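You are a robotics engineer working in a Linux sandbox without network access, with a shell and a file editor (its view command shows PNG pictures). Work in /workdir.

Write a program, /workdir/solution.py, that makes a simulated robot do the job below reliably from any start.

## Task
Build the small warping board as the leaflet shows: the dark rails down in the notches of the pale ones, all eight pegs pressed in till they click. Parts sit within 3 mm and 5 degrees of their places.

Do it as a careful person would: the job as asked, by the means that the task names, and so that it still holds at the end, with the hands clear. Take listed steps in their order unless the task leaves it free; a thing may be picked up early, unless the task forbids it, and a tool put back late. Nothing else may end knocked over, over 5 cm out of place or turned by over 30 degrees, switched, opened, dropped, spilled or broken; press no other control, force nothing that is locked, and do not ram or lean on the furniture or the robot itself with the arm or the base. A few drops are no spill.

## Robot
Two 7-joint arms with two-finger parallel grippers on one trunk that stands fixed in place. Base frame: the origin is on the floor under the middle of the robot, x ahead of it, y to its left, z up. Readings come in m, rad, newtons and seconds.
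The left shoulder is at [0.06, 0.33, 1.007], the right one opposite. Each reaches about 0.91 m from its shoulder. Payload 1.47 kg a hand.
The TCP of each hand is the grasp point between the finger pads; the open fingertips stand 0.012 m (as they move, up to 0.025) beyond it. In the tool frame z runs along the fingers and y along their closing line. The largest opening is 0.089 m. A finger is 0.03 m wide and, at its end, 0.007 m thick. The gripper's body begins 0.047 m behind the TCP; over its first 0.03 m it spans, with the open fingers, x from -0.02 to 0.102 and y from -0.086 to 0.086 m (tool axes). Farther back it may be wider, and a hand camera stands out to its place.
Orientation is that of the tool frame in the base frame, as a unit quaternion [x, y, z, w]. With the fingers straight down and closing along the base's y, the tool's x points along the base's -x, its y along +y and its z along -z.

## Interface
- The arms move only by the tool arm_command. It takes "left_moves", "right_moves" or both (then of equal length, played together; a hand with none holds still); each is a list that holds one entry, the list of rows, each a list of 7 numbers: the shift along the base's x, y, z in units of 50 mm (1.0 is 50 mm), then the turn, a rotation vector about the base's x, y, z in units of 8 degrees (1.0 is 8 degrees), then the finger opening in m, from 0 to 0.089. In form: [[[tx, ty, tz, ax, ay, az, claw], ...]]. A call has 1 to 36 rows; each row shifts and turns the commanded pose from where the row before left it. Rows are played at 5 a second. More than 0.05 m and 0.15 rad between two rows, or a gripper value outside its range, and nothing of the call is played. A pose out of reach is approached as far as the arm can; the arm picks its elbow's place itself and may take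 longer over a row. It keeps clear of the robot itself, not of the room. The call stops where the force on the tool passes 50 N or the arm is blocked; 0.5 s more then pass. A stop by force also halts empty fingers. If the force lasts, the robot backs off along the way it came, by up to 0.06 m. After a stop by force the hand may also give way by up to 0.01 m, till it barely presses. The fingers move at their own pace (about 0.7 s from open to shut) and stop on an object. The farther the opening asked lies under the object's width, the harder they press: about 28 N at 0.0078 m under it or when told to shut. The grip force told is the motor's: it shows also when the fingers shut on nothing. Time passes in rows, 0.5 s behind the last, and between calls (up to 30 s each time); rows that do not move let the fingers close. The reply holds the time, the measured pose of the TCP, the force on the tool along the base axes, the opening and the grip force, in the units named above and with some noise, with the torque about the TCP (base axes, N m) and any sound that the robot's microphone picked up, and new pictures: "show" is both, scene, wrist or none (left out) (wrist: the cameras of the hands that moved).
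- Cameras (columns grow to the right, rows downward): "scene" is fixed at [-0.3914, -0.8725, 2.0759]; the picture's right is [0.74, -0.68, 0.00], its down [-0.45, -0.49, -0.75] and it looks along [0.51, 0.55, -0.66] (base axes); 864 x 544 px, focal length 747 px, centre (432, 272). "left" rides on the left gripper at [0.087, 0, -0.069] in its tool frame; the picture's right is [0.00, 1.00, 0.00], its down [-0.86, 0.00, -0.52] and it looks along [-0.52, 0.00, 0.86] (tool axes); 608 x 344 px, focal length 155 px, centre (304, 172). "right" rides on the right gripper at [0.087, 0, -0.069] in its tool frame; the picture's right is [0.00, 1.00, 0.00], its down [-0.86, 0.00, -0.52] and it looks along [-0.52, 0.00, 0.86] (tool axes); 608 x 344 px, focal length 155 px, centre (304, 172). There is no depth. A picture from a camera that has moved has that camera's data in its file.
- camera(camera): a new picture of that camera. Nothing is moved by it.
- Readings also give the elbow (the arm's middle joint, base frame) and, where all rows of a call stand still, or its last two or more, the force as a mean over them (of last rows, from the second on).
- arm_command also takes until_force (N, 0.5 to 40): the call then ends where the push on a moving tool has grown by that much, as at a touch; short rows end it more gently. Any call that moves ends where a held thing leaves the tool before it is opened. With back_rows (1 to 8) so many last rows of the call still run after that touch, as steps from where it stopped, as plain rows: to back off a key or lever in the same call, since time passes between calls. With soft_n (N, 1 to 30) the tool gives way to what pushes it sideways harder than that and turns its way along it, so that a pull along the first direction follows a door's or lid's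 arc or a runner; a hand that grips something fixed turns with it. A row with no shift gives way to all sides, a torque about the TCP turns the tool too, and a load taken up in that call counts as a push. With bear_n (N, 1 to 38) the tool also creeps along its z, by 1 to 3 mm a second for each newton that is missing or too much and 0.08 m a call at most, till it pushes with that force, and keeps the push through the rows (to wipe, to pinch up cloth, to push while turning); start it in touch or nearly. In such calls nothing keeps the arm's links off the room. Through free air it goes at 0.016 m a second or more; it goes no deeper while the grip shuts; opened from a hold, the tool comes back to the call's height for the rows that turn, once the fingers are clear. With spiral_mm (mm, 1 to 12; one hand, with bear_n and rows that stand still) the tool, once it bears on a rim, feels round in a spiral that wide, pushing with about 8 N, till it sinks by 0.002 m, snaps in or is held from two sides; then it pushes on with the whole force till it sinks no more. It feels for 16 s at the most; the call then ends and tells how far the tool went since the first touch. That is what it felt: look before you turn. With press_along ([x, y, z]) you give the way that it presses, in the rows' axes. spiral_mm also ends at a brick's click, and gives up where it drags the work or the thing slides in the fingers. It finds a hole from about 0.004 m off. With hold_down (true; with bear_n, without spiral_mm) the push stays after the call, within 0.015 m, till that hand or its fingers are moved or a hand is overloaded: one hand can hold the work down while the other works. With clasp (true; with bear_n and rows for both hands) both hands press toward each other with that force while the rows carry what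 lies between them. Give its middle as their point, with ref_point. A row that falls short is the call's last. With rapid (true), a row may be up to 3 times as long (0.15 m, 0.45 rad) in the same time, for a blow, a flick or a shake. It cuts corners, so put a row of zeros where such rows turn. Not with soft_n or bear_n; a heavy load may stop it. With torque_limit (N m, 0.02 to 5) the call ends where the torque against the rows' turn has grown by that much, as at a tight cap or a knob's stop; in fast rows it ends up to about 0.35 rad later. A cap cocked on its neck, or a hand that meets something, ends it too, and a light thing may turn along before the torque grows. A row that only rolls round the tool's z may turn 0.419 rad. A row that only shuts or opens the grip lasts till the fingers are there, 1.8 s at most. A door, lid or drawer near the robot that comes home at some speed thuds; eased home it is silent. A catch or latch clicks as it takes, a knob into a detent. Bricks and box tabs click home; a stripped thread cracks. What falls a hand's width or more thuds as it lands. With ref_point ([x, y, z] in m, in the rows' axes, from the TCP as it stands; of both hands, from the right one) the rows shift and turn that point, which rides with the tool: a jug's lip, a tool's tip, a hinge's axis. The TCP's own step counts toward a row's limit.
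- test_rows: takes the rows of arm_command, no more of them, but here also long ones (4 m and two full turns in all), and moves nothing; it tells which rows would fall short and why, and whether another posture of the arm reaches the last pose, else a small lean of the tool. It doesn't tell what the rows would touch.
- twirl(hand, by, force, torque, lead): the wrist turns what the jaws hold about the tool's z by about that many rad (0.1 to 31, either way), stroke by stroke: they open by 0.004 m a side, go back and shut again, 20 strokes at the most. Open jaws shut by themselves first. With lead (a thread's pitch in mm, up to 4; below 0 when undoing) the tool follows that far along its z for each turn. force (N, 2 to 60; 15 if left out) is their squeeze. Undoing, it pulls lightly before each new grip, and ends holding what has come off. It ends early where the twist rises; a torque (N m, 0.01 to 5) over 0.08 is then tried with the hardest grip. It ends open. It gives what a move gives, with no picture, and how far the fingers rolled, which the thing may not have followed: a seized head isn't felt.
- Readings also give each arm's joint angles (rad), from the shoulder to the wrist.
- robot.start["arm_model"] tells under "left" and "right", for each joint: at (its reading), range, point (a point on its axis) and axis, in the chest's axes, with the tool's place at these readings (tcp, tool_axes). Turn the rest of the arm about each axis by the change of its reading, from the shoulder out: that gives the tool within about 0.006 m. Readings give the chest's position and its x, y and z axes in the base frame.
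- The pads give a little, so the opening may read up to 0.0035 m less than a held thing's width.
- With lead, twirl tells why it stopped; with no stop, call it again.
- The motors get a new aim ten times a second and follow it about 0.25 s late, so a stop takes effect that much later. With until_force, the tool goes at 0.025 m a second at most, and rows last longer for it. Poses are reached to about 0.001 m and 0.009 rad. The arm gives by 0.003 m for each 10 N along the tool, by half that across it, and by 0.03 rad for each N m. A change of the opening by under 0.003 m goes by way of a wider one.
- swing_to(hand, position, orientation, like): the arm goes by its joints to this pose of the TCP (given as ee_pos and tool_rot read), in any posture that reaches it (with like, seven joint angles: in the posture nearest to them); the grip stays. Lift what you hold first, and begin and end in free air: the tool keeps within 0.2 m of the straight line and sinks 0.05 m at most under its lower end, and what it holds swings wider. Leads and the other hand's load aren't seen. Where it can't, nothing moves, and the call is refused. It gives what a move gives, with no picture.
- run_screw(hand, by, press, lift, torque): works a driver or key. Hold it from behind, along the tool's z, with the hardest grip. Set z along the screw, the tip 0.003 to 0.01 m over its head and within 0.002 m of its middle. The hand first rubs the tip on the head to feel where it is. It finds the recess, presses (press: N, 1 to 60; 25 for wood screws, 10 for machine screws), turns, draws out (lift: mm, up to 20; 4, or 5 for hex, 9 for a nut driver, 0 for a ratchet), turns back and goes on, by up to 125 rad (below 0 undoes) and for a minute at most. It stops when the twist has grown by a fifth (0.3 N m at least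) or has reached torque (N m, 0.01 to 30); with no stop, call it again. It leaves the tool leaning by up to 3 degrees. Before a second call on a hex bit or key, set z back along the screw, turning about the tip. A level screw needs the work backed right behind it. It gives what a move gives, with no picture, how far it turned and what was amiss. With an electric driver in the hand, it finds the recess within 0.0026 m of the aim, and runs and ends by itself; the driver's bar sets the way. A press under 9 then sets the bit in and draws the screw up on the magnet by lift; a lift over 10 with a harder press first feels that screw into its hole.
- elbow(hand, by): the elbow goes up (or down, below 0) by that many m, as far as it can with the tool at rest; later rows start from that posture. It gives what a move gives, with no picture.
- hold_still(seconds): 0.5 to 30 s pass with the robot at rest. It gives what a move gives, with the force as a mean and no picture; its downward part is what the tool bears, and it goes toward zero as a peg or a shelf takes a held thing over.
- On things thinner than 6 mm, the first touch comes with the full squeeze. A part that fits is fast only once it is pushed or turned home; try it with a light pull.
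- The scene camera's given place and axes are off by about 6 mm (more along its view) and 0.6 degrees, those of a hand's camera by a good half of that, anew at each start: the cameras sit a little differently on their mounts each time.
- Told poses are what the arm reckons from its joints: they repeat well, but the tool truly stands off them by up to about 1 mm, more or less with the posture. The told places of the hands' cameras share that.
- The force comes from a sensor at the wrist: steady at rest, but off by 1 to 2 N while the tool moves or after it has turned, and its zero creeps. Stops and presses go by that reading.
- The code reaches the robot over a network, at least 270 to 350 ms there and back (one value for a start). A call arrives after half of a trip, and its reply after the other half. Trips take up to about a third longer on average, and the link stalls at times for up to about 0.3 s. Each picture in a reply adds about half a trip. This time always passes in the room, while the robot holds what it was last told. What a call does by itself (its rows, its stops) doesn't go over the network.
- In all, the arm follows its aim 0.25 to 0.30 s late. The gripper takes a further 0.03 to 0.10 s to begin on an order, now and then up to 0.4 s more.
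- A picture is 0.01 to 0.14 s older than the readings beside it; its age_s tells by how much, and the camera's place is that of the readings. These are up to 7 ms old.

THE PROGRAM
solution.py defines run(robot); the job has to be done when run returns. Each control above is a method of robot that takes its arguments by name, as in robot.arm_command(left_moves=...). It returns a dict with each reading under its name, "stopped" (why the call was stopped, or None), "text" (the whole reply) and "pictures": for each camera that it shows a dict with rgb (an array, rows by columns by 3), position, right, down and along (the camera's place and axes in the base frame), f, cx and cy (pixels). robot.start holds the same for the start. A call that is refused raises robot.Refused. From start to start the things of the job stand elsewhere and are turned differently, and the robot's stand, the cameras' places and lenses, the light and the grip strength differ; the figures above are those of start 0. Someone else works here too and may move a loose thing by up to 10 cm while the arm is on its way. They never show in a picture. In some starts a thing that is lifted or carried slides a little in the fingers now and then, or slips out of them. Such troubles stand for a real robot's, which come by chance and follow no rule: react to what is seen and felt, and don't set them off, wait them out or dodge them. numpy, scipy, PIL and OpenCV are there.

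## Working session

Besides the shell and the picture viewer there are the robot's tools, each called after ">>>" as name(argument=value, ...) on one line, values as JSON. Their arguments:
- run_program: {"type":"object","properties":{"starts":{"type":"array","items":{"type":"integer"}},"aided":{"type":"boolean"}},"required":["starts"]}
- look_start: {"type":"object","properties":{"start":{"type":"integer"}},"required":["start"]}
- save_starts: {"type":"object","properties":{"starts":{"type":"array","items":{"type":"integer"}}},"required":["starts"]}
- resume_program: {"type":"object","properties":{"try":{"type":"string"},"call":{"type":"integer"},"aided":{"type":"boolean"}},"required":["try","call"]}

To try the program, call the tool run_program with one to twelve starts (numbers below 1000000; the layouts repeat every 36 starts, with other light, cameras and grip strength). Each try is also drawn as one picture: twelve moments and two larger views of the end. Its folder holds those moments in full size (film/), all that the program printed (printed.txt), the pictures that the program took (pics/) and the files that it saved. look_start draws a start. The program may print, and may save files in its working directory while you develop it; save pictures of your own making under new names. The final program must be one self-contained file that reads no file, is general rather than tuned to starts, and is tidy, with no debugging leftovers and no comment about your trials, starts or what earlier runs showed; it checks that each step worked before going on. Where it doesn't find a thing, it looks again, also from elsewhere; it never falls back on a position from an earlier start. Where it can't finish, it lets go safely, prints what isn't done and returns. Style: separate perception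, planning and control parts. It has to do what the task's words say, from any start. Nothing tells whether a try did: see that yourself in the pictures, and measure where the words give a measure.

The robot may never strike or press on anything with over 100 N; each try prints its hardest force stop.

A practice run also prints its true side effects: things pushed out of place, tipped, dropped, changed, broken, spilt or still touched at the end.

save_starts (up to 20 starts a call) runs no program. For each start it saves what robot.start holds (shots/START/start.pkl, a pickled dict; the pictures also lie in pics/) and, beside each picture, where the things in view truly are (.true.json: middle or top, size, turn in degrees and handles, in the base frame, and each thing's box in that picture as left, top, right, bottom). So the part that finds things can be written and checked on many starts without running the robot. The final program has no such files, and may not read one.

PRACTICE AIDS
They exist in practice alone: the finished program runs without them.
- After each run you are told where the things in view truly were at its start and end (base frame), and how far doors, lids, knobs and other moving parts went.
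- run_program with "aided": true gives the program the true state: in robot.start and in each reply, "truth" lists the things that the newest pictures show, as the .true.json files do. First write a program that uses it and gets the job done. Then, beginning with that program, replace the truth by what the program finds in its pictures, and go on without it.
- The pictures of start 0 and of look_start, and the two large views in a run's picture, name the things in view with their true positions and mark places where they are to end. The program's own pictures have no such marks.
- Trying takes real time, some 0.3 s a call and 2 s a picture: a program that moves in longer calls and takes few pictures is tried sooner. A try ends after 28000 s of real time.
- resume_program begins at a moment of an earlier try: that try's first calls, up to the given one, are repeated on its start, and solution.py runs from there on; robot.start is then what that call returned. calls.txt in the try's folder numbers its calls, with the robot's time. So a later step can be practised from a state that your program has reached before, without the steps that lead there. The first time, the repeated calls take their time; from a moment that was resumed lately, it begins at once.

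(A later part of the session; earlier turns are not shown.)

```bash
cd /workdir/dev && cat src/40_plan*
```

```text
# =============================================================================
# Planning: reach, clearance, the board's site, and the next step
# =============================================================================

FINGER_TIP = 0.0245  # how far the fingertips stand beyond the TCP
CAMERA_MOUNT = np.array([0.087, 0, -0.069])
OPENING = {"pale": 0.052, "dark": 0.052, "peg": 0.028}
PEG_GRIP_HEIGHT = 0.075
PEG_LEANS = np.array([15, 25, 35, 45]) * DEG
BOARD_HALF_SIZE = np.array([RAIL_LENGTH["pale"], RAIL_LENGTH["dark"]]) / 2

# A dark rail's way into the notches: the joint that it aims for (-1 low, 1 high), its shifts along
# and across in strokes, the height of its underside, and its roll and pitch in degrees.
SEATING = [(-1, -0.8, -2.0, 0.0200, 0, 0),
           (-1, -0.8, -1.0, 0.0194, 6, 0), (-1, -0.8, 0.9, 0.0194, 6, 0), (-1, -0.8, 1.3, 0.0160, 0, 0),
           (-1, -0.8, 0.0, 0.0133, 0, 3), (-1, 0.9, 0.0, 0.0133, 0, 3), (-1, 1.3, 0.0, 0.0100, 0, 3),
           (1, -0.8, 0.0, 0.0095, 0, 3),
           (1, -0.8, 0.0, 0.0058, 0, 3), (1, 0.9, 0.0, 0.0058, 0, 3), (1, 1.3, 0.0, 0.0040, 0, 1.8),
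           (0, 0.0, 0.0, 0.0030, 0, 0)]

# The steps. Grip and touch are poses of the tool in the body's frame.
Carry = namedtuple("Carry", "body hand grip target joins")
Drag = namedtuple("Drag", "body hand touch shift")
Insert = namedtuple("Insert", "body hand grip hole")


class Reach:
    """Where the arms can bring their tools."""

    def __init__(self, start):
        model = start["arm_model"]
        self.shoulder = {hand: np.add(start["chest position"], model[hand]["point"][0]) for hand in SIDE}
        joints = np.array(model["right"]["point"])
        self.length = np.linalg.norm(joints[3] - joints[0]) + np.linalg.norm(joints[4] - joints[3])
        wrist_to_tool = np.array(model["right"]["tcp"]) - joints[5]
        self.wrist_back = abs(wrist_to_tool @ model["right"]["axis"][6])
        self.wrist_aside = np.sqrt(wrist_to_tool @ wrist_to_tool - self.wrist_back ** 2)

    def radius(self, hand, points):
        return np.linalg.norm((points - self.shoulder[hand])[..., :2], axis=-1)

    def outward(self, hand, point):
        return bearing(point - self.shoulder[hand])

    def slack(self, hand, tool):
        """How much farther the arm could stretch; below zero if it cannot take the pose."""
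        if abs(wrap(tool_yaw(tool) - self.outward(hand, tool.p))) > 125 * DEG:
            return -1.0
        line = tool.p - self.wrist_back * tool.R[:, 2] - self.shoulder[hand]
        across = np.linalg.norm(line @ tool.R[:, :2])
        return self.length - 0.008 - np.hypot(line @ tool.R[:, 2], across - self.wrist_aside)


def tool_yaw(tool):
    return wrap(bearing(tool.R[:, 1]) + np.pi / 2)


def hand_boxes(opening):
    """The fingers, knuckles, body, camera and wrist as boxes in the tool's frame."""
    half = opening / 2
    finger = np.array([[(-0.015, half, -0.012), (0.015, half + 0.007, FINGER_TIP)],
                       [(-0.012, half, -0.012), (0.012, half + 0.014, 0.015)],
                       [(-0.017, half, -0.030), (0.017, half + 0.023, -0.012)],
                       [(-0.017, half, -0.075), (0.017, half + 0.053, -0.030)]])
    rest = [[(-0.022, -0.052, -0.077), (0.040, 0.052, -0.045)],
            [(0.060, -0.022, -0.130), (0.125, 0.022, -0.047)],
            [(-0.045, -0.055, -0.190), (0.075, 0.055, -0.077)],
            [(-0.135, -0.100, -0.310), (0.060, 0.100, -0.190)]]
    return np.concatenate([finger, finger * (1, -1, 1), rest])


def box_distance(points, boxes):
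    """The least distance between any point and any box; below zero inside."""
    excess = np.abs(points[:, None] - boxes.mean(1)) - np.abs(boxes[:, 1] - boxes[:, 0]) / 2
    distances = np.linalg.norm(np.maximum(excess, 0), axis=-1) + np.minimum(excess.max(-1), 0)
    return distances.min(initial=1.0)


def lattice(low, high, spacing):
    axes = [np.linspace(a, b, int(np.ceil((b - a) / spacing)) + 1) for a, b in zip(low, high)]
    return np.stack(np.meshgrid(*axes), -1).reshape(-1, len(axes))


CLOUDS = {kind: lattice(*BOUNDS[kind], 0.0101) for kind in BOXES}
CLOUDS["peg"] = np.vstack([circle_samples(z * UP, PEG_RADIUS, 8)[:, :3] for z in np.linspace(0, PEG_LENGTH, 10)])


class Space:
    """The obstacles on the table, as points."""

    def __init__(self, bench, without=()):
        self.table_z = bench.table_z
        clouds = [body.pose(CLOUDS[body.kind]) for body in bench.resting if body not in without]
        if bench.leaflet:
            depth, width = bench.leaflet.half_size
            y, z = lattice((-width, 0), (width, 0.28), 0.015).T
            clouds.append(bench.leaflet.pose(np.stack([0.65 * z - depth, y, z], 1)))
        self.points = np.vstack(clouds + [np.empty((0, 3))])

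    def _clearance(self, pose, boxes):
        points = pose.local(self.points)
        near = ((points > boxes.min((0, 1)) - 0.03) & (points < boxes.max((0, 1)) + 0.03)).all(1)
        return min(box_distance(points[near], boxes), 0.03)

    def hand_clearance(self, tool, opening):
        boxes = hand_boxes(opening)
        lowest = tool.p[2] + (boxes[-4:] * tool.R[2]).min(1).sum(1).min()
        return min(self._clearance(tool, boxes), lowest - self.table_z)

    def body_clearance(self, kind, pose):
        return self._clearance(pose, BOUNDS[kind][None])


def footprint(kind, pose):
    bar = pose @ BAR[kind]
    size = BAR_SIZE[kind]
    return Area(Pose.level(bar.p, bar.yaw), np.array([max(size[0] * np.hypot(*bar.R[:2, 0]), size[1]), size[1]]) / 2)


def gap_between(a, b):
    """The gap between two areas along the side that parts them best; below zero if they overlap."""
    axes = np.hstack([a.pose.R[:2, :2], b.pose.R[:2, :2]])
    extents = np.concatenate([a.half_size, b.half_size]) @ np.abs(axes.T @ axes)
    return (np.abs((a.pose.p - b.pose.p)[:2] @ axes) - extents).max()


def slots(site, kind):
    """The two places of that kind of rail in a board whose middle is the site."""
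    if kind == "pale":
        return [site @ Pose((0, sign * NOTCH_AT["dark"], 0)) for sign in (1, -1)]
    return [site @ Pose.level((sign * NOTCH_AT["pale"], 0, 0), np.pi / 2) for sign in (1, -1)]


def reversed_rail(pose):
    return pose @ Pose.level((0, 0, 0), np.pi)


def joints(kind, pose):
    return pose([(-NOTCH_AT[kind], 0, 0), (NOTCH_AT[kind], 0, 0)])


def offset_from(rail, slot):
    """How far the rail's joints are from their places in a slot, whichever way round it lies."""
    own, wanted = joints(rail.kind, rail.pose), joints(rail.kind, slot)
    return min(np.linalg.norm(own - ends, axis=1).max() for ends in (wanted, wanted[::-1]))


def peg_tool(tip, yaw, lean):
    """The tool that holds an upright peg whose tip is at that point."""
    tool = tool_pose(tip + PEG_GRIP_HEIGHT * UP, yaw, lean)
    return tool.shifted(-tool.R @ PAD_MIDDLE)


def upright_tool(tool, in_hand, tip):
    """The tool pose nearest to the given one that holds a peg upright with its tip at that point."""
    axis = (tool @ in_hand).R[:, 2]
    tool = tool.turned(unit(np.cross(axis, UP)) * np.arccos(np.clip(axis[2], -1, 1)))
    return tool.shifted(tip - tool(in_hand.p))


def side_grips(kind):
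    """(cost, tool in the body's frame) for the ways to hold a lying body by its sides."""
    leans, places = ((0, 25, 45, 52), (-0.018, -0.005, 0.01, -0.03)) if kind == "peg" else (
        (0, 15, 30, 42), np.arange(-3, 4) * 0.025)
    for lean, along, yaw in itertools.product(np.array(leans) * DEG, places, (0, np.pi)):
        lowest = FINGER_TIP * np.cos(lean) + 0.015 * np.sin(lean)
        tool = tool_pose((along - 0.007 * np.sin(lean) * np.cos(yaw), 0, lowest + 0.0018 - BAR_SIZE[kind][2] / 2),
                         yaw, lean)
        cost = 60 * abs(along - places[0]) + lean if kind == "peg" else (lean / (22 * DEG)) ** 2 + (along / 0.025) ** 2
        yield cost, BAR[kind] @ tool


def cheapest(options):
    return min(options, key=lambda option: option[0], default=(np.inf, None))


class Planner:
    """Chooses the next step from the state of the bench, and the ways to carry it out."""

    def __init__(self, bench, reach):
        self.bench, self.reach = bench, reach
        self.troubles = []  # (hand, tool pose) where something went wrong

    def next_step(self):
        """The next step in the leaflet's order, or None if there is none."""
        return self.peg_step() if len(self.bench.frame) == 4 else self.rail_step()

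    # ---- ways through the air -----------------------------------------------

    def route(self, hand, start, goal, opening):
        """Poses that lead to the goal as low as is safe: up, across and down."""
        space = Space(self.bench)
        load = self.bench.load if self.bench.load and self.bench.load.hand == hand else None

        def room(tool):
            free = min(space.hand_clearance(tool, opening), 0.012 + self.reach.slack(hand, tool))
            if load:
                held = Body(load.body.kind, tool @ load.pose)
                free = min(free, space.body_clearance(held.kind, held.pose),
                           held.corners()[:, 2].min() - space.table_z)
            return free

        def least_room(way, enough):
            least = 1.0
            for a, b in zip(way, way[1:]):
                length = np.linalg.norm(b.p - a.p) + 0.15 * np.linalg.norm(rotation_vector(b.R @ a.R.T))
                for share in np.linspace(0, 1, int(length / 0.012) + 2):
                    least = min(least, room(a.toward(b, share)))
                    if least <= enough:
                        return least
            return least

        outward = self.reach.outward(hand, (start.p + goal.p) / 2)
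        turn = wrap(tool_yaw(goal) - outward) - wrap(tool_yaw(start) - outward)
        best = (-np.inf, None)
        for height in np.arange(min(start.p[2], goal.p[2]), max(start.p[2], goal.p[2]) + 0.16, 0.012):
            up, over = (pose.at_height(max(pose.p[2], height)) for pose in (start, goal))
            middle = up.turned(turn / 2 * UP).toward(over.turned(-turn / 2 * UP), 0.5)
            for detour in (0, -0.04, 0.04, -0.09):
                way = [up, middle.shifted(detour * heading(outward)), over]
                if load and detour < 0 and way[1].p[0] < self.bench.table_limits[0, 0] + 0.12:
                    continue
                free = least_room(way, best[0] + 0.001)
                if free > best[0] + 0.001:
                    best = (free, way if detour or abs(turn) > 2.5 else way[::2])
                if best[0] > 0.009:
                    return [pose for pose in best[1] if min(np.linalg.norm(pose.p - end.p)
                                                           for end in (start, goal)) > 1e-6
                            or pose is way[1]] + [goal]
        return best[1] + [goal]

    # ---- the site -----------------------------------------------------------

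    def margin_on_table(self, area):
        extent = np.abs(area.pose.R[:2, :2]) @ area.half_size
        low, high = self.bench.table_limits
        return min((area.pose.p[:2] - extent - low).min(), (high - area.pose.p[:2] - extent).min())

    def gap_to_fixtures(self, area):
        fixtures = [footprint("stand", self.bench.stand.pose)] + [self.bench.leaflet] * bool(self.bench.leaflet)
        return min(gap_between(area, fixture) for fixture in fixtures)

    def sits_in(self, rail, slot, tolerance):
        return self.bench.lies_flat(rail) and offset_from(rail, slot) < tolerance

    def board(self):
        """The middle of the two pale rails."""
        first, second = self.bench.of_kind("pale")
        return Pose.level((first.pose.p + second.pose.p) / 2, first.pose.yaw)

    def crossings(self):
        """The two places of dark rails across the pale rails' notches, as those lie now."""
        first, second = (joints("pale", rail.pose) for rail in self.bench.of_kind("pale"))
        if (first[1] - first[0]) @ (second[1] - second[0]) < 0:
            second = second[::-1]
        return [Pose.level((a + b) / 2, bearing(b - a)) for a, b in zip(first, second)]

    def joined_rails(self):
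        """The dark rails that lie in the notches of both pale rails."""
        return [rail for rail in self.bench.of_kind("dark")
                if any(self.sits_in(rail, slot, 0.003) for slot in self.crossings())]

    def _strain(self, points):
        """For each hand and point, a cost that grows as the arm has to stretch."""
        radii = np.array([self.reach.radius(hand, np.array(points)) for hand in SIDE])
        return (np.maximum(radii - 0.72, 0) / 0.1) ** 2 + 20 * (radii > 0.845)

    def _site_cost(self, site):
        area = Area(site, BOARD_HALF_SIZE)
        margin, gap = self.margin_on_table(area), self.gap_to_fixtures(area)
        if margin < 0.006 or gap < 0.012:
            return np.inf
        cost = 2 * ramp(margin, 0.05, 0) + ramp(gap, 0.04, 0)
        holes = site([(x * sx, NOTCH_AT["dark"] * sy, 0) for x in (NOTCH_AT["pale"], INNER_HOLE_AT)
                      for sx in (-1, 1) for sy in (-1, 1)])
        sockets = [socket.seat for socket in self.bench.sockets]
        strain = np.maximum(self._strain(sockets)[:, :, None], self._strain(holes)[:, None]).min(0)
        cost += 0.6 * strain[linear_sum_assignment(strain)].sum()
        places = slots(site, "pale")
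        cost += sum(1.5 * (max(min(self.reach.radius(hand, slot.p) for hand in SIDE) - 0.70, 0) / 0.05) ** 2
                    for slot in places)
        cost += sum(1.5 for rail in self.bench.of_kind("pale")
                    if not any(self.sits_in(rail, slot, 0.001) for slot in places))
        cost += sum(1.5 for rail in self.bench.of_kind("dark")
                    if gap_between(area, footprint("dark", rail.pose)) < 0.008)
        return cost

    def choose_site(self):
        """The place for the board that needs few moves and little stretching, or None."""
        pales = self.bench.of_kind("pale")
        sites = [slot for rail in pales if self.bench.lies_flat(rail) for slot in slots(rail.pose, "pale")]
        for site in sites:
            if all(any(self.sits_in(rail, slot, 0.012) for slot in slots(site, "pale")) for rail in pales):
                if np.isfinite(self._site_cost(site)):
                    return site
        near = self.bench.table_limits[0, 0]
        sites += [Pose.level((x, y, self.bench.rail_z), yaw * DEG)
                  for x in np.arange(near + 0.118, near + 0.22, 0.012)
                  for y in np.arange(-0.3, 0.3, 0.02) for yaw in (90, 80, 100, 70, 110)]
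        costs = np.array([self._site_cost(site) for site in sites])
        for index in np.argsort(costs)[:np.isfinite(costs).sum()]:
            if all(self._can_reach(kind, slot) for kind in RAIL_LENGTH for slot in slots(sites[index], kind)):
                return sites[index]
        return None

    # ---- taking things and laying them down ---------------------------------

    def _can_reach(self, kind, pose):
        return any(self.reach.slack(hand, pose @ grip) > 0.008 for _, grip in side_grips(kind) for hand in SIDE
                   if abs(grip.p[0]) < (0.06 if kind == "pale" else 0.035))

    def _tool_cost(self, space, hand, tool, opening):
        slack = self.reach.slack(hand, tool)
        if slack < 0 or (free := space.hand_clearance(tool, opening)) < 0.002:
            return np.inf
        twist = wrap(tool_yaw(tool) - self.reach.outward(hand, tool.p))
        troubles = sum(other == hand and np.linalg.norm((pose.p - tool.p)[:2]) < 0.04
                       and np.linalg.norm(pose.R - tool.R) < 0.3 for other, pose in self.troubles)
        return 2 * ramp(slack, 0.03, 0) + 4 * ramp(free, 0.010, 0) + 0.25 * twist ** 2 + troubles ** 2

    def best_yaw(self, space, hand, tool, axis_point):
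        """(cost, tool) after the best turn of a tool that holds a peg about the peg's upright axis."""
        straight = self.reach.outward(hand, axis_point) - tool_yaw(tool)
        tools = [tool.turned((straight + turn * DEG) * UP, axis_point) for turn in range(-120, 121, 12)]
        return cheapest((self._tool_cost(space, hand, turned, OPENING["peg"]), turned) for turned in tools)

    def _pickups(self, body, pose, hands=SIDE):
        """(cost, hand, grip) for the ways to take the body if it were at that pose."""
        space = Space(self.bench, [body])
        if body.holder:
            options = [(cost + 2 * lean, hand, pose.inverse() @ tool) for hand in hands for lean in PEG_LEANS
                       for cost, tool in [self.best_yaw(space, hand, peg_tool(pose.p, 0, lean), pose.p)]]
        else:
            options = [(cost + self._tool_cost(space, hand, pose @ grip, OPENING[body.kind]), hand, grip)
                       for cost, grip in side_grips(body.kind) for hand in hands]
        return [option for option in options if np.isfinite(option[0])]

    def _carry(self, body, pickups, place, joins, space):
        """(cost, step) that takes the body to the place in one grip."""
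        targets = [place] if body.kind == "peg" else [place, reversed_rail(place)]
        return cheapest((cost + self._tool_cost(space, hand, target @ grip, OPENING[body.kind])
                         + 0.5 * abs(wrap((target @ BAR[body.kind]).yaw - body.bar.yaw)),
                         Carry(body, hand, grip, target, joins))
                        for cost, hand, grip in pickups for target in targets)

    def _park(self, body, site, toward, leads_on):
        """A step that lays the body on a free place (off the site, if given) for which leads_on(place) holds."""
        pickups = self._pickups(body, body.pose)
        if not pickups:
            return self._drag(body)
        others = [footprint(other.kind, other.pose) for other in self.bench.resting
                  if other is not body and other.holder is None] + [Area(site, BOARD_HALF_SIZE)] * bool(site)
        places = [Body(body.kind, lying_pose(body.kind, point, yaw, self.bench.table_z))
                  for point in lattice(*self.bench.table_limits, 0.025)
                  for yaw in np.arange(12 if body.kind == "peg" else 6) * np.pi / 6]
        places.sort(key=lambda place: np.linalg.norm(place.bar.p - body.bar.p) + np.linalg.norm(place.bar.p - toward.p)
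                    + 0.1 * abs(wrap(place.bar.yaw - toward.yaw, np.pi)) + 0.3 * self._strain([place.bar.p]).min())
        space = Space(self.bench, [body])
        for place in places:
            area = footprint(body.kind, place.pose)
            if (self.margin_on_table(area) > (0.05 if body.kind == "peg" else 0.01)
                    and self.gap_to_fixtures(area) > 0.02 and all(gap_between(area, other) > 0.02 for other in others)):
                cost, step = self._carry(body, pickups, place.pose, False, space)
                if np.isfinite(cost) and leads_on(place.pose):
                    return step
        return self._drag(body)

    def _drag(self, body):
        """A pull with the fingertips on a body that no hand can grip, to where one can."""
        space, (length, _, height) = Space(self.bench, [body]), BAR_SIZE[body.kind]
        touches = []
        for hand, along, turn, lean in itertools.product(
                SIDE, (0, -0.02, 0.02, -0.055, 0.055, -0.088, 0.088), range(-90, 91, 15), (25, 45)):
            if abs(along) < length / 2:
                spot = body.bar((along, 0, height / 2))
                tool = tool_pose(spot, self.reach.outward(hand, spot) + turn * DEG, lean * DEG)
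                tool = tool.shifted(-tool.R @ (-0.014, 0, FINGER_TIP))
                touches.append((self._tool_cost(space, hand, tool.raised(0.003), 0) + (along / 0.04) ** 2, hand, tool))
        cost, hand, tool = cheapest(touches)
        options = []
        for stroke, angle in itertools.product([0.03] if body.kind == "peg" else [0.04, 0.08, 0.12], range(0, 360, 30)):
            shift = stroke * heading(angle * DEG)
            place = body.pose.shifted(shift)
            area = footprint(body.kind, place)
            if (np.isfinite(cost + self._tool_cost(space, hand, tool.shifted(shift).raised(0.003), 0))
                    and self.margin_on_table(area) > -0.001 and self.gap_to_fixtures(area) > 0.015):
                bumps = sum(space.body_clearance(body.kind, body.pose.shifted(share * shift)) < 0.003
                            for share in (0.33, 0.67, 1))
                grip_cost = min(cheapest(self._pickups(body, place))[0], 30)
                options.append((grip_cost + 10 * bumps + 20 * self.reach.radius(hand, place.p),
                                Drag(body, hand, body.pose.inverse() @ tool, shift)))
        return cheapest(options)[1]

    # ---- rails --------------------------------------------------------------

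    def _park_rail(self, rail, site, slot):
        later = Space(self.bench, self.bench.rails)
        return self._park(rail, site, slot, lambda place: np.isfinite(
            self._carry(rail, self._pickups(rail, place), slot, False, later)[0]))

    def _fill(self, site, rails, places, joins):
        """The step that brings one of the rails to one of the places, or clears the way for it."""
        options = []
        for rail in rails:
            pickups, space = self._pickups(rail, rail.pose), Space(self.bench, [rail])
            for slot in places:
                in_way = [other for other in self.bench.rails if other is not rail
                          and (rail.kind, other.kind) != ("dark", "pale")
                          and gap_between(footprint(rail.kind, slot), footprint(other.kind, other.pose)) < 0.008]
                cost, step = self._carry(rail, pickups, slot, joins, space)
                cost = min(cost, 50) + 100 * len(in_way) + 10 * np.linalg.norm(slot.p - rail.pose.p)
                options.append((cost, step if cost < 50 else None, rail, slot, in_way))
        for _, step, rail, slot, in_way in sorted(options, key=lambda option: option[0]):
            if in_way:
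                rail = in_way[0]
                slot = min(slots(site, rail.kind), key=lambda place: np.linalg.norm(place.p - rail.pose.p))
            step = step or self._park_rail(rail, site if in_way else None, slot)
            if step:
                return step
        return None

    def rail_step(self):
        """The next step toward the frame; a rail that lies on top of others goes first."""
        joined, pales = self.joined_rails(), self.bench.of_kind("pale")
        site = self.board() if joined else self.choose_site()
        if site is None:
            return None
        rails = [rail for rail in pales if not joined
                 and not any(self.sits_in(rail, slot, 0.0015) for slot in slots(site, "pale"))]
        if rails:
            places = [slot for slot in slots(site, "pale") if not any(self.sits_in(rail, slot, 0.0015) for rail in pales)]
        else:
            rails = [rail for rail in self.bench.of_kind("dark") if rail not in joined]
            places = [slot for slot in self.crossings() if not any(self.sits_in(rail, slot, 0.003) for rail in joined)]
        joins = rails != pales
        top = max(self.bench.rails, key=lambda rail: rail.pose.p[2])
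        if top.pose.p[2] < self.bench.rail_z + 0.003:
            return self._fill(site, rails, places, joins)
        if top in rails:
            return self._fill(site, [top], places, joins)
        return self._park_rail(top, site, slots(site, top.kind)[0])

    def joint_target(self, rail, rough):
        """The exact place near a rough one where the rail fits the pale rails as they lie now."""
        if rail.kind == "dark":
            places = self.crossings()
        else:
            other = next(pale for pale in self.bench.of_kind("pale") if pale is not rail)
            places = [other.pose @ Pose((0, sign * 2 * NOTCH_AT["dark"], 0)) for sign in (1, -1)]
        place = min(places, key=lambda pose: np.linalg.norm(pose.p - rough.p))
        return place if place.R[:, 0] @ rough.R[:, 0] > 0 else reversed_rail(place)

    def seating(self, hand, target, stroke):
        """Tool poses that take a held dark rail from the rims of the notches down into them.

        Three times the rail is tipped, so that one edge dips below a rim, and slid until that
        edge bears on the pale rail, which lines the joint up: sideways for both joints, then
        lengthwise for the joint at the low end, and for the one at the high end.
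        """
        apart = [min(target.local(joints("pale", rail.pose)), key=np.linalg.norm)[0] for rail in self.bench.of_kind("pale")]
        excess = np.ptp(apart) / 2 - NOTCH_AT["dark"]
        space, options = Space(self.bench, self.bench.rails), []
        for forward, sideways in itertools.product((1, -1), repeat=2):
            tools = []
            for joint, along, across, lift, roll, pitch in SEATING:
                underside = Pose((forward * (joint * excess + along * stroke), sideways * across * stroke,
                                  lift - RAIL_HEIGHT / 2), rotation(-DEG * np.array([sideways * roll, forward * pitch, 0])))
                tools.append(target @ underside @ Pose(RAIL_HEIGHT / 2 * UP) @ self.bench.load.pose.inverse())
            room = [min(self.reach.slack(hand, tool), space.hand_clearance(tool, RAIL_WIDTH)) for tool in tools]
            options.append((-min(room) - np.mean(room), tools))
        return cheapest(options)[1]

    # ---- pegs ---------------------------------------------------------------

    def open_holes(self):
        """The holes without a fastened peg; those at the corners come first."""
        return [hole for hole in self.bench.holes if self.bench.peg_in(hole) not in self.bench.fastened]

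    def seated_tool(self, hand, tool, in_hand, hole, space):
        """(cost, tool) for the best pose of a tool whose peg is home in the hole."""
        return self.best_yaw(space, hand, upright_tool(tool, in_hand, hole.seat), hole.seat)

    def vantage(self, hand, goal):
        """A pose near the goal from which the held peg shows against the table inside the frame."""
        board, above, space = self.board(), goal.raised(TENON_LENGTH + 0.02), Space(self.bench)
        shoulder = (above @ self.bench.load.pose)(TENON_LENGTH * UP)
        sight = shoulder - above(CAMERA_MOUNT)
        backdrop = shoulder + sight * (board.p[2] - shoulder[2]) / min(sight[2], -0.1)
        for limits in np.array([(0.06, 0.02, 1), (0.03, 0.0, 1), (0.075, 0.035, 1)]):
            tool = above.shifted(board(np.clip(board.local(backdrop), -limits, limits)) - backdrop)
            if (np.isfinite(self._tool_cost(space, hand, tool, OPENING["peg"]))
                    and space.body_clearance("peg", tool @ self.bench.load.pose) > 0.01):
                return tool
        return above

    def _insert(self, peg, pose, holes, hands=SIDE):
        """(cost, step) that takes the peg, if it were at that pose, to one of the holes in one grip."""
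        space = Space(self.bench, [peg])
        return cheapest((cost + self.seated_tool(hand, pose @ grip, grip.inverse(), hole, space)[0],
                         Insert(peg, hand, grip, hole))
                        for cost, hand, grip in self._pickups(peg, pose, hands) if grip.R[2, 2] < -np.cos(48 * DEG)
                        for hole in holes)

    def _stray_peg_step(self, peg, due):
        """A step for a peg that stands loose in a hole of the board, or lies about."""
        holes = [hole for hole in due if self.bench.peg_in(hole) is (peg if peg.holder else None)]
        cost, step = self._insert(peg, peg.pose, holes)
        if np.isfinite(cost):
            return step
        if peg.holder:
            return None
        holes += [socket for socket in self.bench.sockets if not self.bench.peg_in(socket)]
        cost, step = self._insert(peg, peg.pose, holes)
        if np.isfinite(cost):
            return step
        return self._park(peg, self.board(), Pose(self.board().p),
                          lambda place: np.isfinite(self._insert(peg, place, holes)[0]))

    def peg_step(self):
        """The next peg and its hole, such that the pegs left can still reach the holes left."""
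        holes = self.open_holes()
        due = [hole for hole in holes if hole.holder.kind == holes[0].holder.kind]
        pegs = self.bench.with_pegs(self.bench.stand)[1:]
        for peg in self.bench.pegs:
            if peg not in pegs + self.bench.fastened + self.bench.lost and (step := self._stray_peg_step(peg, due)):
                return step
        if not pegs:
            return None
        seats = [hole.seat for hole in holes]
        strain = np.maximum(self._strain([peg.pose.p for peg in pegs])[:, :, None], self._strain(seats)[:, None])
        options = []
        for (h, hand), (i, peg), (j, hole) in itertools.product(enumerate(SIDE), enumerate(pegs), enumerate(holes)):
            if hole in due and not self.bench.peg_in(hole):
                rest = np.delete(np.delete(strain.min(0), i, 0), j, 1)
                cost = (strain[h, i, j] + rest[linear_sum_assignment(rest)].sum()
                        + 8 * np.linalg.norm(peg.pose.p - self.board().p) + 2 * self.reach.radius(hand, peg.pose.p)
                        - 3 * np.linalg.norm(hole.seat - self.bench.stand.pose.p))
                options.append((cost, hand, peg, hole))
        best = (np.inf, None)
        for cost, hand, peg, hole in sorted(options, key=lambda option: option[0]):
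            if cost + 2 > best[0]:
                break
            handling, step = self._insert(peg, peg.pose, [hole], [hand])
            best = cheapest([best, (cost + handling, step)])
        return best[1]
```

```bash
cd /workdir/dev && cat src/30_bench* src/90_debug.py; cat lg.sh f.sh ed.py
```

```text
Load = namedtuple("Load", "hand body pose origin")  # pose: in the tool's frame; origin: the body as it lay
Area = namedtuple("Area", "pose half_size")  # a rectangle on the table
CONFIRMED = 0.5  # share of a body's edges that have to agree with a picture
PAD_MIDDLE = np.array([0, 0, 0.006])


class Bench:
    """What is known of the table and the things on it."""

    def __init__(self):
        self.calibration = {hand: Calibration() for hand in SIDE}
        self.table_z = 0.75
        self.table_limits = None
        self.leaflet = None
        self.rails = [Body(kind, Pose()) for kind in ("pale", "pale", "dark", "dark")]
        self.stand = Body("stand", Pose())
        self.sockets = [Hole(self.stand, x, y) for x, y in STAND_SOCKETS]
        self.holes = [Hole(rail, sign * (NOTCH_AT["dark"] if rail.kind == "dark" else INNER_HOLE_AT), 0)
                      for rail in reversed(self.rails) for sign in (-1, 1)]
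        self.pegs = [Body("peg", Pose(socket.seat), self.stand) for socket in self.sockets]
        self.frame = []  # the rails that are joined to each other
        self.fastened = []  # the pegs that have clicked
        self.lost = []  # the things whose places are not known
        self.load = None

    @property
    def bodies(self):
        return [body for body in self.rails + [self.stand] + self.pegs if body not in self.lost]

    @property
    def resting(self):
        return [body for body in self.bodies if not (self.load and self.load.body is body)]

    @property
    def rail_z(self):
        return self.table_z + RAIL_HEIGHT / 2

    def of_kind(self, kind):
        return [rail for rail in self.rails if rail.kind == kind]

    def with_pegs(self, body):
        return [body] + [peg for peg in self.pegs if peg.holder is body]

    def peg_in(self, hole):
        return next((peg for peg in self.with_pegs(hole.holder)[1:]
                     if np.linalg.norm(peg.pose.p - hole.seat) < 0.015), None)

    def group_of(self, body):
        """The things that move together with the body; the first one bears the others."""
        root = body.holder or body
        return [part for member in (self.frame if root in self.frame else [root]) for part in self.with_pegs(member)]

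    def groups(self, bodies):
        return [group for body in bodies if (group := self.group_of(body))[0] is body]

    def lies_flat(self, body):
        """Whether the body lies level on the table itself."""
        height = body.bar.p[2] - BAR_SIZE[body.kind][2] / 2 - self.table_z
        return np.linalg.norm(body.bar.R[:, 2] - UP) < 1e-4 and abs(height) < 1e-5

    def lose(self, body):
        self.lost += [part for part in self.group_of(body) if part not in self.lost]

    def relocate(self, body, pose):
        motion = pose @ body.pose.inverse()
        for part in self.group_of(body):
            part.pose = motion @ part.pose

    def level_off(self, body, tolerance):
        """Takes a body to lie flat on the table if both its ends are that near to doing so."""
        length, _, height = BAR_SIZE[body.kind]
        ends = body.bar([(-length / 3, 0, 0), (length / 3, 0, 0)])
        if ends[:, 2].max() < self.table_z + height / 2 + tolerance:
            self.relocate(body, lying_pose(body.kind, body.bar.p, body.bar.yaw, self.table_z))

    def view(self, hand, picture, tool):
        return View(hand, picture, tool, self.calibration[hand], self.table_z)

    # ---- first acquaintance -------------------------------------------------

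    def discover(self, views):
        """Finds the table and the rails roughly; tells whether all four were there."""
        def overlap(z):
            layers = np.array([[TopMap.layer([view], kind, z) for kind in RAIL_LENGTH] for view in views])
            layers = layers[:, :, TopMap.X[:, 0] > views[0].camera.p[0]]
            return layers.min(0).sum() / max(layers.max(0).sum(), 1)

        self.table_z = max(np.arange(0.70, 0.83, 0.005), key=overlap) - 0.013
        self.lost = self.rails + self.with_pegs(self.stand)
        if not all(self.search(views, rail, spans=(6, 5)) for rail in self.rails):
            return False
        self.table_z = float(np.median([rail.pose.p[2] for rail in self.rails])) - RAIL_HEIGHT / 2
        for rail in self.rails:
            self.level_off(rail, np.inf)
        fit(views, self.rails, self.rails, [sliding([rail]) for rail in self.rails], (7, 5))
        return True

    def calibrate(self, views):
        """Finds the cameras' errors and the table's height; tells whether all views agree."""
        everything = Freedom([0, 0, 0.01, 0, 0, 0], self.bodies, Pose())
        freedoms = [everything, *(sliding([rail]) for rail in self.rails), *map(arm_play, views)]
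        for hand in SIDE:
            own = [view for view in views if view.hand == hand]
            freedoms += [Freedom([0.003] * 3 + [0.006] * 3, views=own, mount=True), LensFreedom(own)]
        fit(views, self.rails, self.bodies, freedoms, (9, 4, 2, 2))
        self.table_z = self.rails[0].pose.p[2] - RAIL_HEIGHT / 2
        self.calibration.update({view.hand: view.calibration() for view in views})
        checks = [fit([view], self.rails, self.bodies, [], (2,)).values() for view in views]
        return all(sum(a.count for a in check) > 0.6 * sum(a.expected for a in check) for check in checks)

    def measure_surroundings(self, views):
        """Finds the usable part of the table, and the leaflet by its print."""
        corners = np.vstack([body.corners() for body in self.bodies])
        low, high = corners.min(0), corners.max(0)
        xs, ys = TopMap.X[:, 0], TopMap.Y[0]
        known = [self._hidden_cells(view) for view in views]
        top = np.all([(TopMap.layer([view], "table", self.table_z) > 0.3) | hidden
                      for view, hidden in zip(views, known)], 0)
        off_table = top[:, (ys > low[1]) & (ys < high[1])].mean(1) < 0.6
        near = xs[off_table & (xs < low[0] + 0.03)].max(initial=xs[0])
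        off_table = top[(xs > near + 0.01) & (xs < near + 0.08)].mean(0) < 0.5
        right = ys[off_table & (ys < low[1] + 0.03)].max(initial=low[1] - 0.1)
        self.table_limits = np.array([(near, right), (max(high[0], near + 0.35), high[1] + 0.02)])

        view, hidden = max(zip(views, known), key=lambda pair: pair[0].camera.p[1])
        printed = (TopMap.layer([view], "wood", self.table_z) > 0.7) & ~hidden
        printed &= (TopMap.X > near + 0.15) & (TopMap.Y > right + 0.05) & (TopMap.Y < high[1] + 0.15)
        printed = cv2.morphologyEx(printed.astype(np.uint8), cv2.MORPH_OPEN, np.ones((3, 3))) > 0
        if printed.any():
            front = TopMap.X[printed].min()
            span = TopMap.Y[printed & (TopMap.X < front + 0.08)]
            self.leaflet = Area(Pose((front + 0.065, (span.min() + span.max()) / 2, self.table_z)),
                                np.array([0.1, np.ptp(span) / 2 + 0.03]))

    def _hidden_cells(self, view):
        """The cells of the table that the view does not show, or only beside or behind known things."""
        covered = np.zeros(view.image.shape[:2], np.uint8)
        for body in self.bodies:
            cv2.fillConvexPoly(covered, cv2.convexHull(view.project(body.corners())[0].astype(np.int32)), 1)
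        pixels, seen = view.project(np.stack([TopMap.X, TopMap.Y, np.full_like(TopMap.X, self.table_z)], -1))
        return ~seen | (view.sample(cv2.dilate(covered, np.ones((7, 7))), pixels) > 0)

    # ---- keeping track ------------------------------------------------------

    def track(self, views):
        """Refines the poses of the things in the views; gives those seen, and those plainly not in place."""
        before = {body: body.pose for body in self.resting}
        groups = self.groups(self.resting)
        freedoms = [sliding(group) if self.lies_flat(group[0]) else tumbling(group[0]) for group in groups]
        play = 0.00005 if len(self.frame) == 4 else 0.0005
        freedoms += [sliding(self.with_pegs(rail), play, 10 * play) for rail in self.frame]
        carrier = next((view for view in views if self.load and self.load.hand == view.hand), None)
        freedoms += [arm_play(view, [self.load.body] if view is carrier else []) for view in views]
        if carrier:
            self._search_load(carrier)
            freedoms.append(self._play_in_fingers(carrier))
        agreement = fit(views, self.bodies, self.bodies, freedoms)
        agrees = {body: result.share > CONFIRMED and result.count > (10 if body.kind == "peg" else 30)
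                  for body, result in agreement.items()}
        seen = []
        for group in groups:
            distance = min(np.linalg.norm(body.bar.p - views[0].camera.p) for body in group)
            if any(agrees[body] for body in group) and (len(views) > 1 or distance < 0.3):
                self.level_off(group[0], 0.004)
                seen += group
            else:
                for body in group:
                    body.pose = before[body]
        if carrier and agrees[self.load.body]:
            self.load = self.load._replace(pose=carrier.tool.inverse() @ self.load.body.pose)
            seen.append(self.load.body)
        gone = [body for body in self.resting if body.holder is None and agreement[body].expected > 80
                and max(agreement[part].share for part in self.with_pegs(body)) < 0.25]
        return seen, gone

    def _grip_frame(self, view):
        """A frame on the held body's axis between the pads, with x along it and y along the closing line."""
        bar = self.load.body.bar
        across = unit(np.cross(bar.R[:, 0], view.tool.R[:, 1]))
        return Pose(bar(bar.local(view.tool(PAD_MIDDLE)) * (1, 0, 0)),
                    np.stack([bar.R[:, 0], np.cross(across, bar.R[:, 0]), across], 1))

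    def _play_in_fingers(self, view):
        across, tip = (0.0002, 0.015) if self.load.body.kind == "peg" else (0.003, 0.05)
        return Freedom([0.002, 0.0003, across, 0.003, tip, 0.003], [self.load.body], self._grip_frame(view))

    def _search_load(self, view):
        """Puts the held body where it fits the view best, in case it slid in the fingers."""
        body, best = self.load.body, (-np.inf, None)
        expected = body.pose = view.tool @ self.load.pose
        grip = self._grip_frame(view)
        sinks = [0] if body.kind == "peg" else [0, 1]
        for slide in sorted(itertools.product(range(-3, 4), sinks, range(-2, 3)), key=np.linalg.norm):
            body.pose = expected.turned(0.12 * slide[2] * grip.R[:, 1], grip.p)
            body.pose = body.pose.shifted(0.007 * slide[0] * grip.R[:, 0] - 0.006 * slide[1] * UP)
            result = fit([view], [body], self.bodies, [self._play_in_fingers(view)], (9, 4, 2))[body]
            score = result.count * result.share * (1 - 0.07 * np.linalg.norm(slide))
            if score > best[0]:
                best = (score, body.pose)
                if result.share > 0.65 and result.count > 10:
                    break
        body.pose = best[1]

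    # ---- finding things again -----------------------------------------------

    def search(self, views, body, spans=(6, 3, 2)):
        """Looks all over the views for a lost body and what goes with it; tells whether it was found."""
        group, old = self.group_of(body), body.pose
        scene, best = self.bodies + group, (0, old, None)
        for guess, holder in self._guesses(views, body):
            self.relocate(body, guess)
            if holder:
                freedom = Freedom([0, 0, 0.002, 0.03, 0.03, 0], group, guess.raised(TENON_LENGTH / 2))
            else:
                fit(views, group, scene, [sliding(group, 0.02, 0.1)], (8, 4))
                freedom = sliding(group) if len(group) > 1 or body is self.stand else tumbling(body)
            results = fit(views, group, scene, [freedom], spans).values()
            count = sum(result.count for result in results)
            share = sum(r.share * r.expected for r in results) / max(sum(r.expected for r in results), 1)
            if share > CONFIRMED and count > (30 if body.kind == "peg" else 60) and count * share > best[0]:
                best = (count * share, body.pose, holder)
        self.relocate(body, best[1])
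        body.holder = best[2]
        if best[0]:
            self.lost = [part for part in self.lost if part not in group]
        return best[0] > 0

    def _guesses(self, views, body):
        """(pose, holder) wherever the colours suggest that the body may be."""
        kind, (length, width, height) = body.kind, BAR_SIZE[body.kind]
        guesses = []
        for support in self.table_z + np.array([0, 0.011, 0.022] if kind == "peg" else [0]):
            layer = TopMap.layer(views, kind, support + height * {"peg": 0.5, "stand": 1}.get(kind, 0.75))
            if kind == "stand":
                layer = np.minimum(layer + TopMap.layer(views, "peg", support + height), 1)
            for score, x, y, yaw in TopMap.bars(layer, length, width, 4):
                yaw = body.bar.yaw + wrap(yaw - body.bar.yaw, np.pi)
                if score > 0.25:
                    guesses += [(lying_pose(kind, (x, y), yaw + turn, support), None)
                                for turn in ([0, np.pi] if kind == "peg" else [0])]
        twins = [other.bar for other in self.resting if other.kind == kind and other.holder is None]
        guesses = [(pose, None) for pose, _ in guesses
                   if not any(np.abs(twin.local((pose @ BAR[kind])([(-0.04, 0, 0), (0.04, 0, 0)]))[:, :2]
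                                     / (length / 2 + 0.02, 0.012)).max() < 1 for twin in twins)]
        if kind == "peg":
            guesses += [(Pose(hole.seat), hole.holder) for hole in self.sockets + self.holes
                        if hole.holder not in self.lost and not self.peg_in(hole)]
        return guesses




# ---- development recorder (not part of the final program) ----
import pickle as _pk, traceback as _tb, time as _tm
np.set_printoptions(precision=1, suppress=True, linewidth=250)
_LOG = []; _REC = []; _ST = {'t': 0, 'n': 0, 'truth': None}
def _log(*a): _LOG.append(f"[{_ST['n']} {_ST['t']}] " + ' '.join(str(x) for x in a))
class _Proxy:
    def __init__(s, r): s._r = r; s.start = r.start; s.Refused = r.Refused; _REC.append(('start', {}, {**r.start, 'pictures': dict(r.start.get('pictures', {}))}))
    def __getattr__(s, n):
        def call(**kw):
            r = getattr(s._r, n)(**kw); _REC.append((n, kw, {**r, 'pictures': dict(r.get('pictures', {}))}))
            _ST['n'] += 1; _ST['t'] = r.get('time', _ST['t'])
            if r.get('truth'): _ST['truth'] = r['truth']
            if r.get('stopped') and 'as much as was asked' not in r['stopped'] and 'sank and bears' not in r['stopped']: _log('STOPPED', r['stopped'])
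            if r.get('heard'): _log('heard', r['heard'])
            ex = {k: v for k, v in r.items() if not k.startswith(('left_', 'right_', 'stopped in row', 'chest', 'left joints', 'right joints')) and k not in ('stopped', 'text', 'time', 'truth', 'pictures', 'heard')}
            if ex and n != 'elbow': _log('EXTRA', ex)
            return r
        return call
def _ps(p): return f"{p.p*1000}y{p.yaw/DEG:.1f}"
def _ts(p): return f"{p.p*1000}y{tool_yaw(p)/DEG:.0f}l{np.arcsin(p.R[2,0])/DEG:.0f}"
def _fmt(x):
    if isinstance(x, Pose): return _ts(x) if x.R[2, 2] < -0.2 else _ps(x)
    if isinstance(x, Body): return x.kind + (_ps(x.pose) if x.kind != 'peg' else f"{x.pose.p*1000}ax{x.pose.R[:,2]*10}")
    if isinstance(x, Arm): return x.hand
    if isinstance(x, tuple) and hasattr(x, '_fields'): return type(x).__name__ + '(' + ' '.join(_fmt(v) for v in x) + ')'
    if isinstance(x, (list, tuple)): return '[' + ' '.join(_fmt(v) for v in x) + ']'
    if isinstance(x, np.ndarray): return str(x * 1000).replace('\n', '')
    if isinstance(x, float): return f'{x:.4f}'
    return str(x) if not isinstance(x, View) else 'V'
def _wrap(cls, name, before=None, after=None):
    if not hasattr(cls, name): return
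    f = getattr(cls, name)
    def g(self, *a, **k):
        c = before(self, *a, **k) if before else None
        t = _tm.process_time(); r = f(self, *a, **k); _ST['dt'] = _tm.process_time() - t
        if after: after(self, r, c, *a, **k)
        return r
    setattr(cls, name, g)
_fit = fit
def fit(*a, **k):
    _ST['ag'] = _fit(*a, **k); return _ST['ag']
def _force(a): return np.array(a.reply.get(f"{a.hand}_mean force", a.reply[f"{a.hand}_force"]))
def _terr(x):
    T = _ST['truth']; T = T.get('things', T) if isinstance(T, dict) else T
    d = [x.bar.p - t['centre'] for t in T or [] if x.kind in t['name'] and (x.kind == 'stand') == ('stand' in t['name'])]
    return min(d, key=np.linalg.norm) * 1000 if d else None
def _after_track(b, r, old, views, *a, **k):
    held = b.load.body if b.load else None
    s = ' '.join(f"{x.kind[:2]}{'*' if x is held else ''}{int(g.share*100)}/{g.expected}" for x, g in _ST['ag'].items() if g.expected or x is held)
    _log(f"  track {_ST['dt']:.1f}s", s, 'gone', _fmt(r[1]) if r[1] else '')
    if b.load and old:
        d = old.pose.inverse() @ b.load.pose
        _log('  load moved', held.kind, d.p * 1000, 'deg', rotation_vector(d.R) / DEG, 'in tool', b.load.pose.p * 1000, 'err', _terr(held), 'seen', held in r[0])
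    if not b.fastened:
        A, B = b.of_kind('pale'); j = A.pose.local(joints('pale', B.pose)); j = j[np.argsort(j[:, 0])]
        if abs(abs(j[0, 1]) - .144) < .01 and abs(j[0, 2]) < .001: _log('  pales: shear %.2f spacing %.2f %.2f' % (j[:, 0].mean() * 1000, *(np.abs(j[:, 1]) * 1000 - 144)))
_wrap(Bench, 'track', lambda b, *a, **k: b.load, _after_track)
_wrap(Bench, 'level_off', lambda b, x, t: None if b.lies_flat(x) else _log('  level_off', x.kind, (x.bar([(-BAR_SIZE[x.kind][0] / 3, 0, 0), (BAR_SIZE[x.kind][0] / 3, 0, 0)])[:, 2] - b.table_z - BAR_SIZE[x.kind][2] / 2) * 1000))
for _c, _ns in ((Planner, 'next_step'), (Bench, 'discover calibrate')):
    for _n in _ns.split(): _wrap(_c, _n, None, lambda s, r, c, *a, _n=_n, **k: _log(_n, f"{_ST['dt']:.1f}s", _fmt(r)))
_wrap(Bench, 'search', None, lambda b, r, c, v, x, **k: _log('search', f"{_ST['dt']:.1f}s", r, _fmt(x), 'in', x.holder and x.holder.kind, 'err', _terr(x)))
_wrap(Bench, 'measure_surroundings', None, lambda b, r, c, *a: _log('table', round(b.table_z, 4), _fmt(b.table_limits), _fmt(b.leaflet), 'err', *[_terr(x) for x in b.rails]))
_wrap(Arm, 'feel', None, lambda a, r, c, *g, **k: _log('  feel' + 'WAY' * (len(g) > 1), r, 'off', (a.pose.p - g[-1].p) * 1000, 'F', _force(a)))
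_wrap(Arm, 'push', None, lambda a, r, c, *g, **k: None if k.get('pace', 0) > .006 else _log('  push off', (a.pose.p - g[-1].p) * 1000, 'z %.1f' % (a.pose.p[2] * 1000), 'F', _force(a)))
_wrap(Arm, 'feel_round', lambda a, *x, **k: a.pose.p, lambda a, r, c, *g, **k: _log('  press', g, k, 'went', (a.pose.p - c) * 1000, 'z %.1f' % (a.pose.p[2] * 1000), 'F', _force(a)))
_wrap(Arm, 'raise_elbow', lambda a: (a.joints[2], a.reply[a.hand + '_elbow'], a.told.p), lambda a, r, c: c[0] != a.joints[2] and _log('  elbow', a.hand, c[0], c[1], '->', a.joints[2], a.reply[a.hand + '_elbow'], (a.told.p - c[2]) * 1000))
_wrap(Arm, 'settle', lambda *a, **k: _ST['n'], lambda a, r, c, goal, pts, *x, **k: _log('  settle', _ST['n'] - c, _fmt(a.pose(pts) - goal(pts))))
_wrap(Job, 'seat', None, lambda j, r, c, *a: _log('SEAT', r, a[2]))
_wrap(Job, 'take_stock', lambda *a, **k: _log('TAKE STOCK'))
_si = Setback.__init__
def _sinit(s, *a):
    _si(s, *a); _log('SETBACK', *a); _ST['sb'] = _ST.get('sb', 0) + 1
    if _ST['sb'] == 12: raise RuntimeError('too many setbacks')
Setback.__init__ = _sinit
_run = run
def run(robot):
    try: _run(_Proxy(robot))
    except Exception: _log(_tb.format_exc()); print('CRASH', _tb.format_exc().splitlines()[-1])
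    finally:
        if not getattr(robot, 'start', {}).get('replay'):
            open('log.txt', 'w').write('\n'.join(_LOG) + '\n'); _pk.dump(_REC, open('rec.pkl', 'wb'))
#!/bin/bash
# short log:  lg.sh GLOB
for f in /workdir/runs/$1/log.txt; do echo "== $(basename $(dirname $f)) $(tail -1 $f | cut -d' ' -f1,2) snaps $(grep -c 'heard snap' $f) steps $(grep -c next_step $f) $(grep ' table ' $f | tail -1 | cut -d' ' -f4)"; grep -h "SETBACK\|SEAT False\|STOPPED\|Error\|heard\|out of reach" $f | grep -v "heard snap$" | cut -c1-150; done
#!/bin/bash
cut -c1-${W:-200} /workdir/runs/$1/log.txt | grep -v "${X:-elbow}" | awk -v a=$2 -v b=$3 '{n=substr($1,2)+0} n>=a&&n<=b'
def sub(path, old, new, count=1):
    path='/workdir/dev/src/'+{'G':'10_geometry.py','V':'20_vision.py','B':'30_bench.py','P':'40_plan.py','C':'50_control.py','J':'60_job.py','D':'90_debug.py'}[path]
    s=open(path).read(); assert old in s, (path, old); open(path,'w').write(s.replace(old,new,count))
def span(path, first, upto, new):
    path='/workdir/dev/src/'+{'G':'10_geometry.py','V':'20_vision.py','B':'30_bench.py','P':'40_plan.py','C':'50_control.py','J':'60_job.py','D':'90_debug.py'}[path]
    s=open(path).read(); a=s.index(first); b=s.index(upto,a+1) if upto else len(s); open(path,'w').write(s[:a]+new+s[b:])
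```

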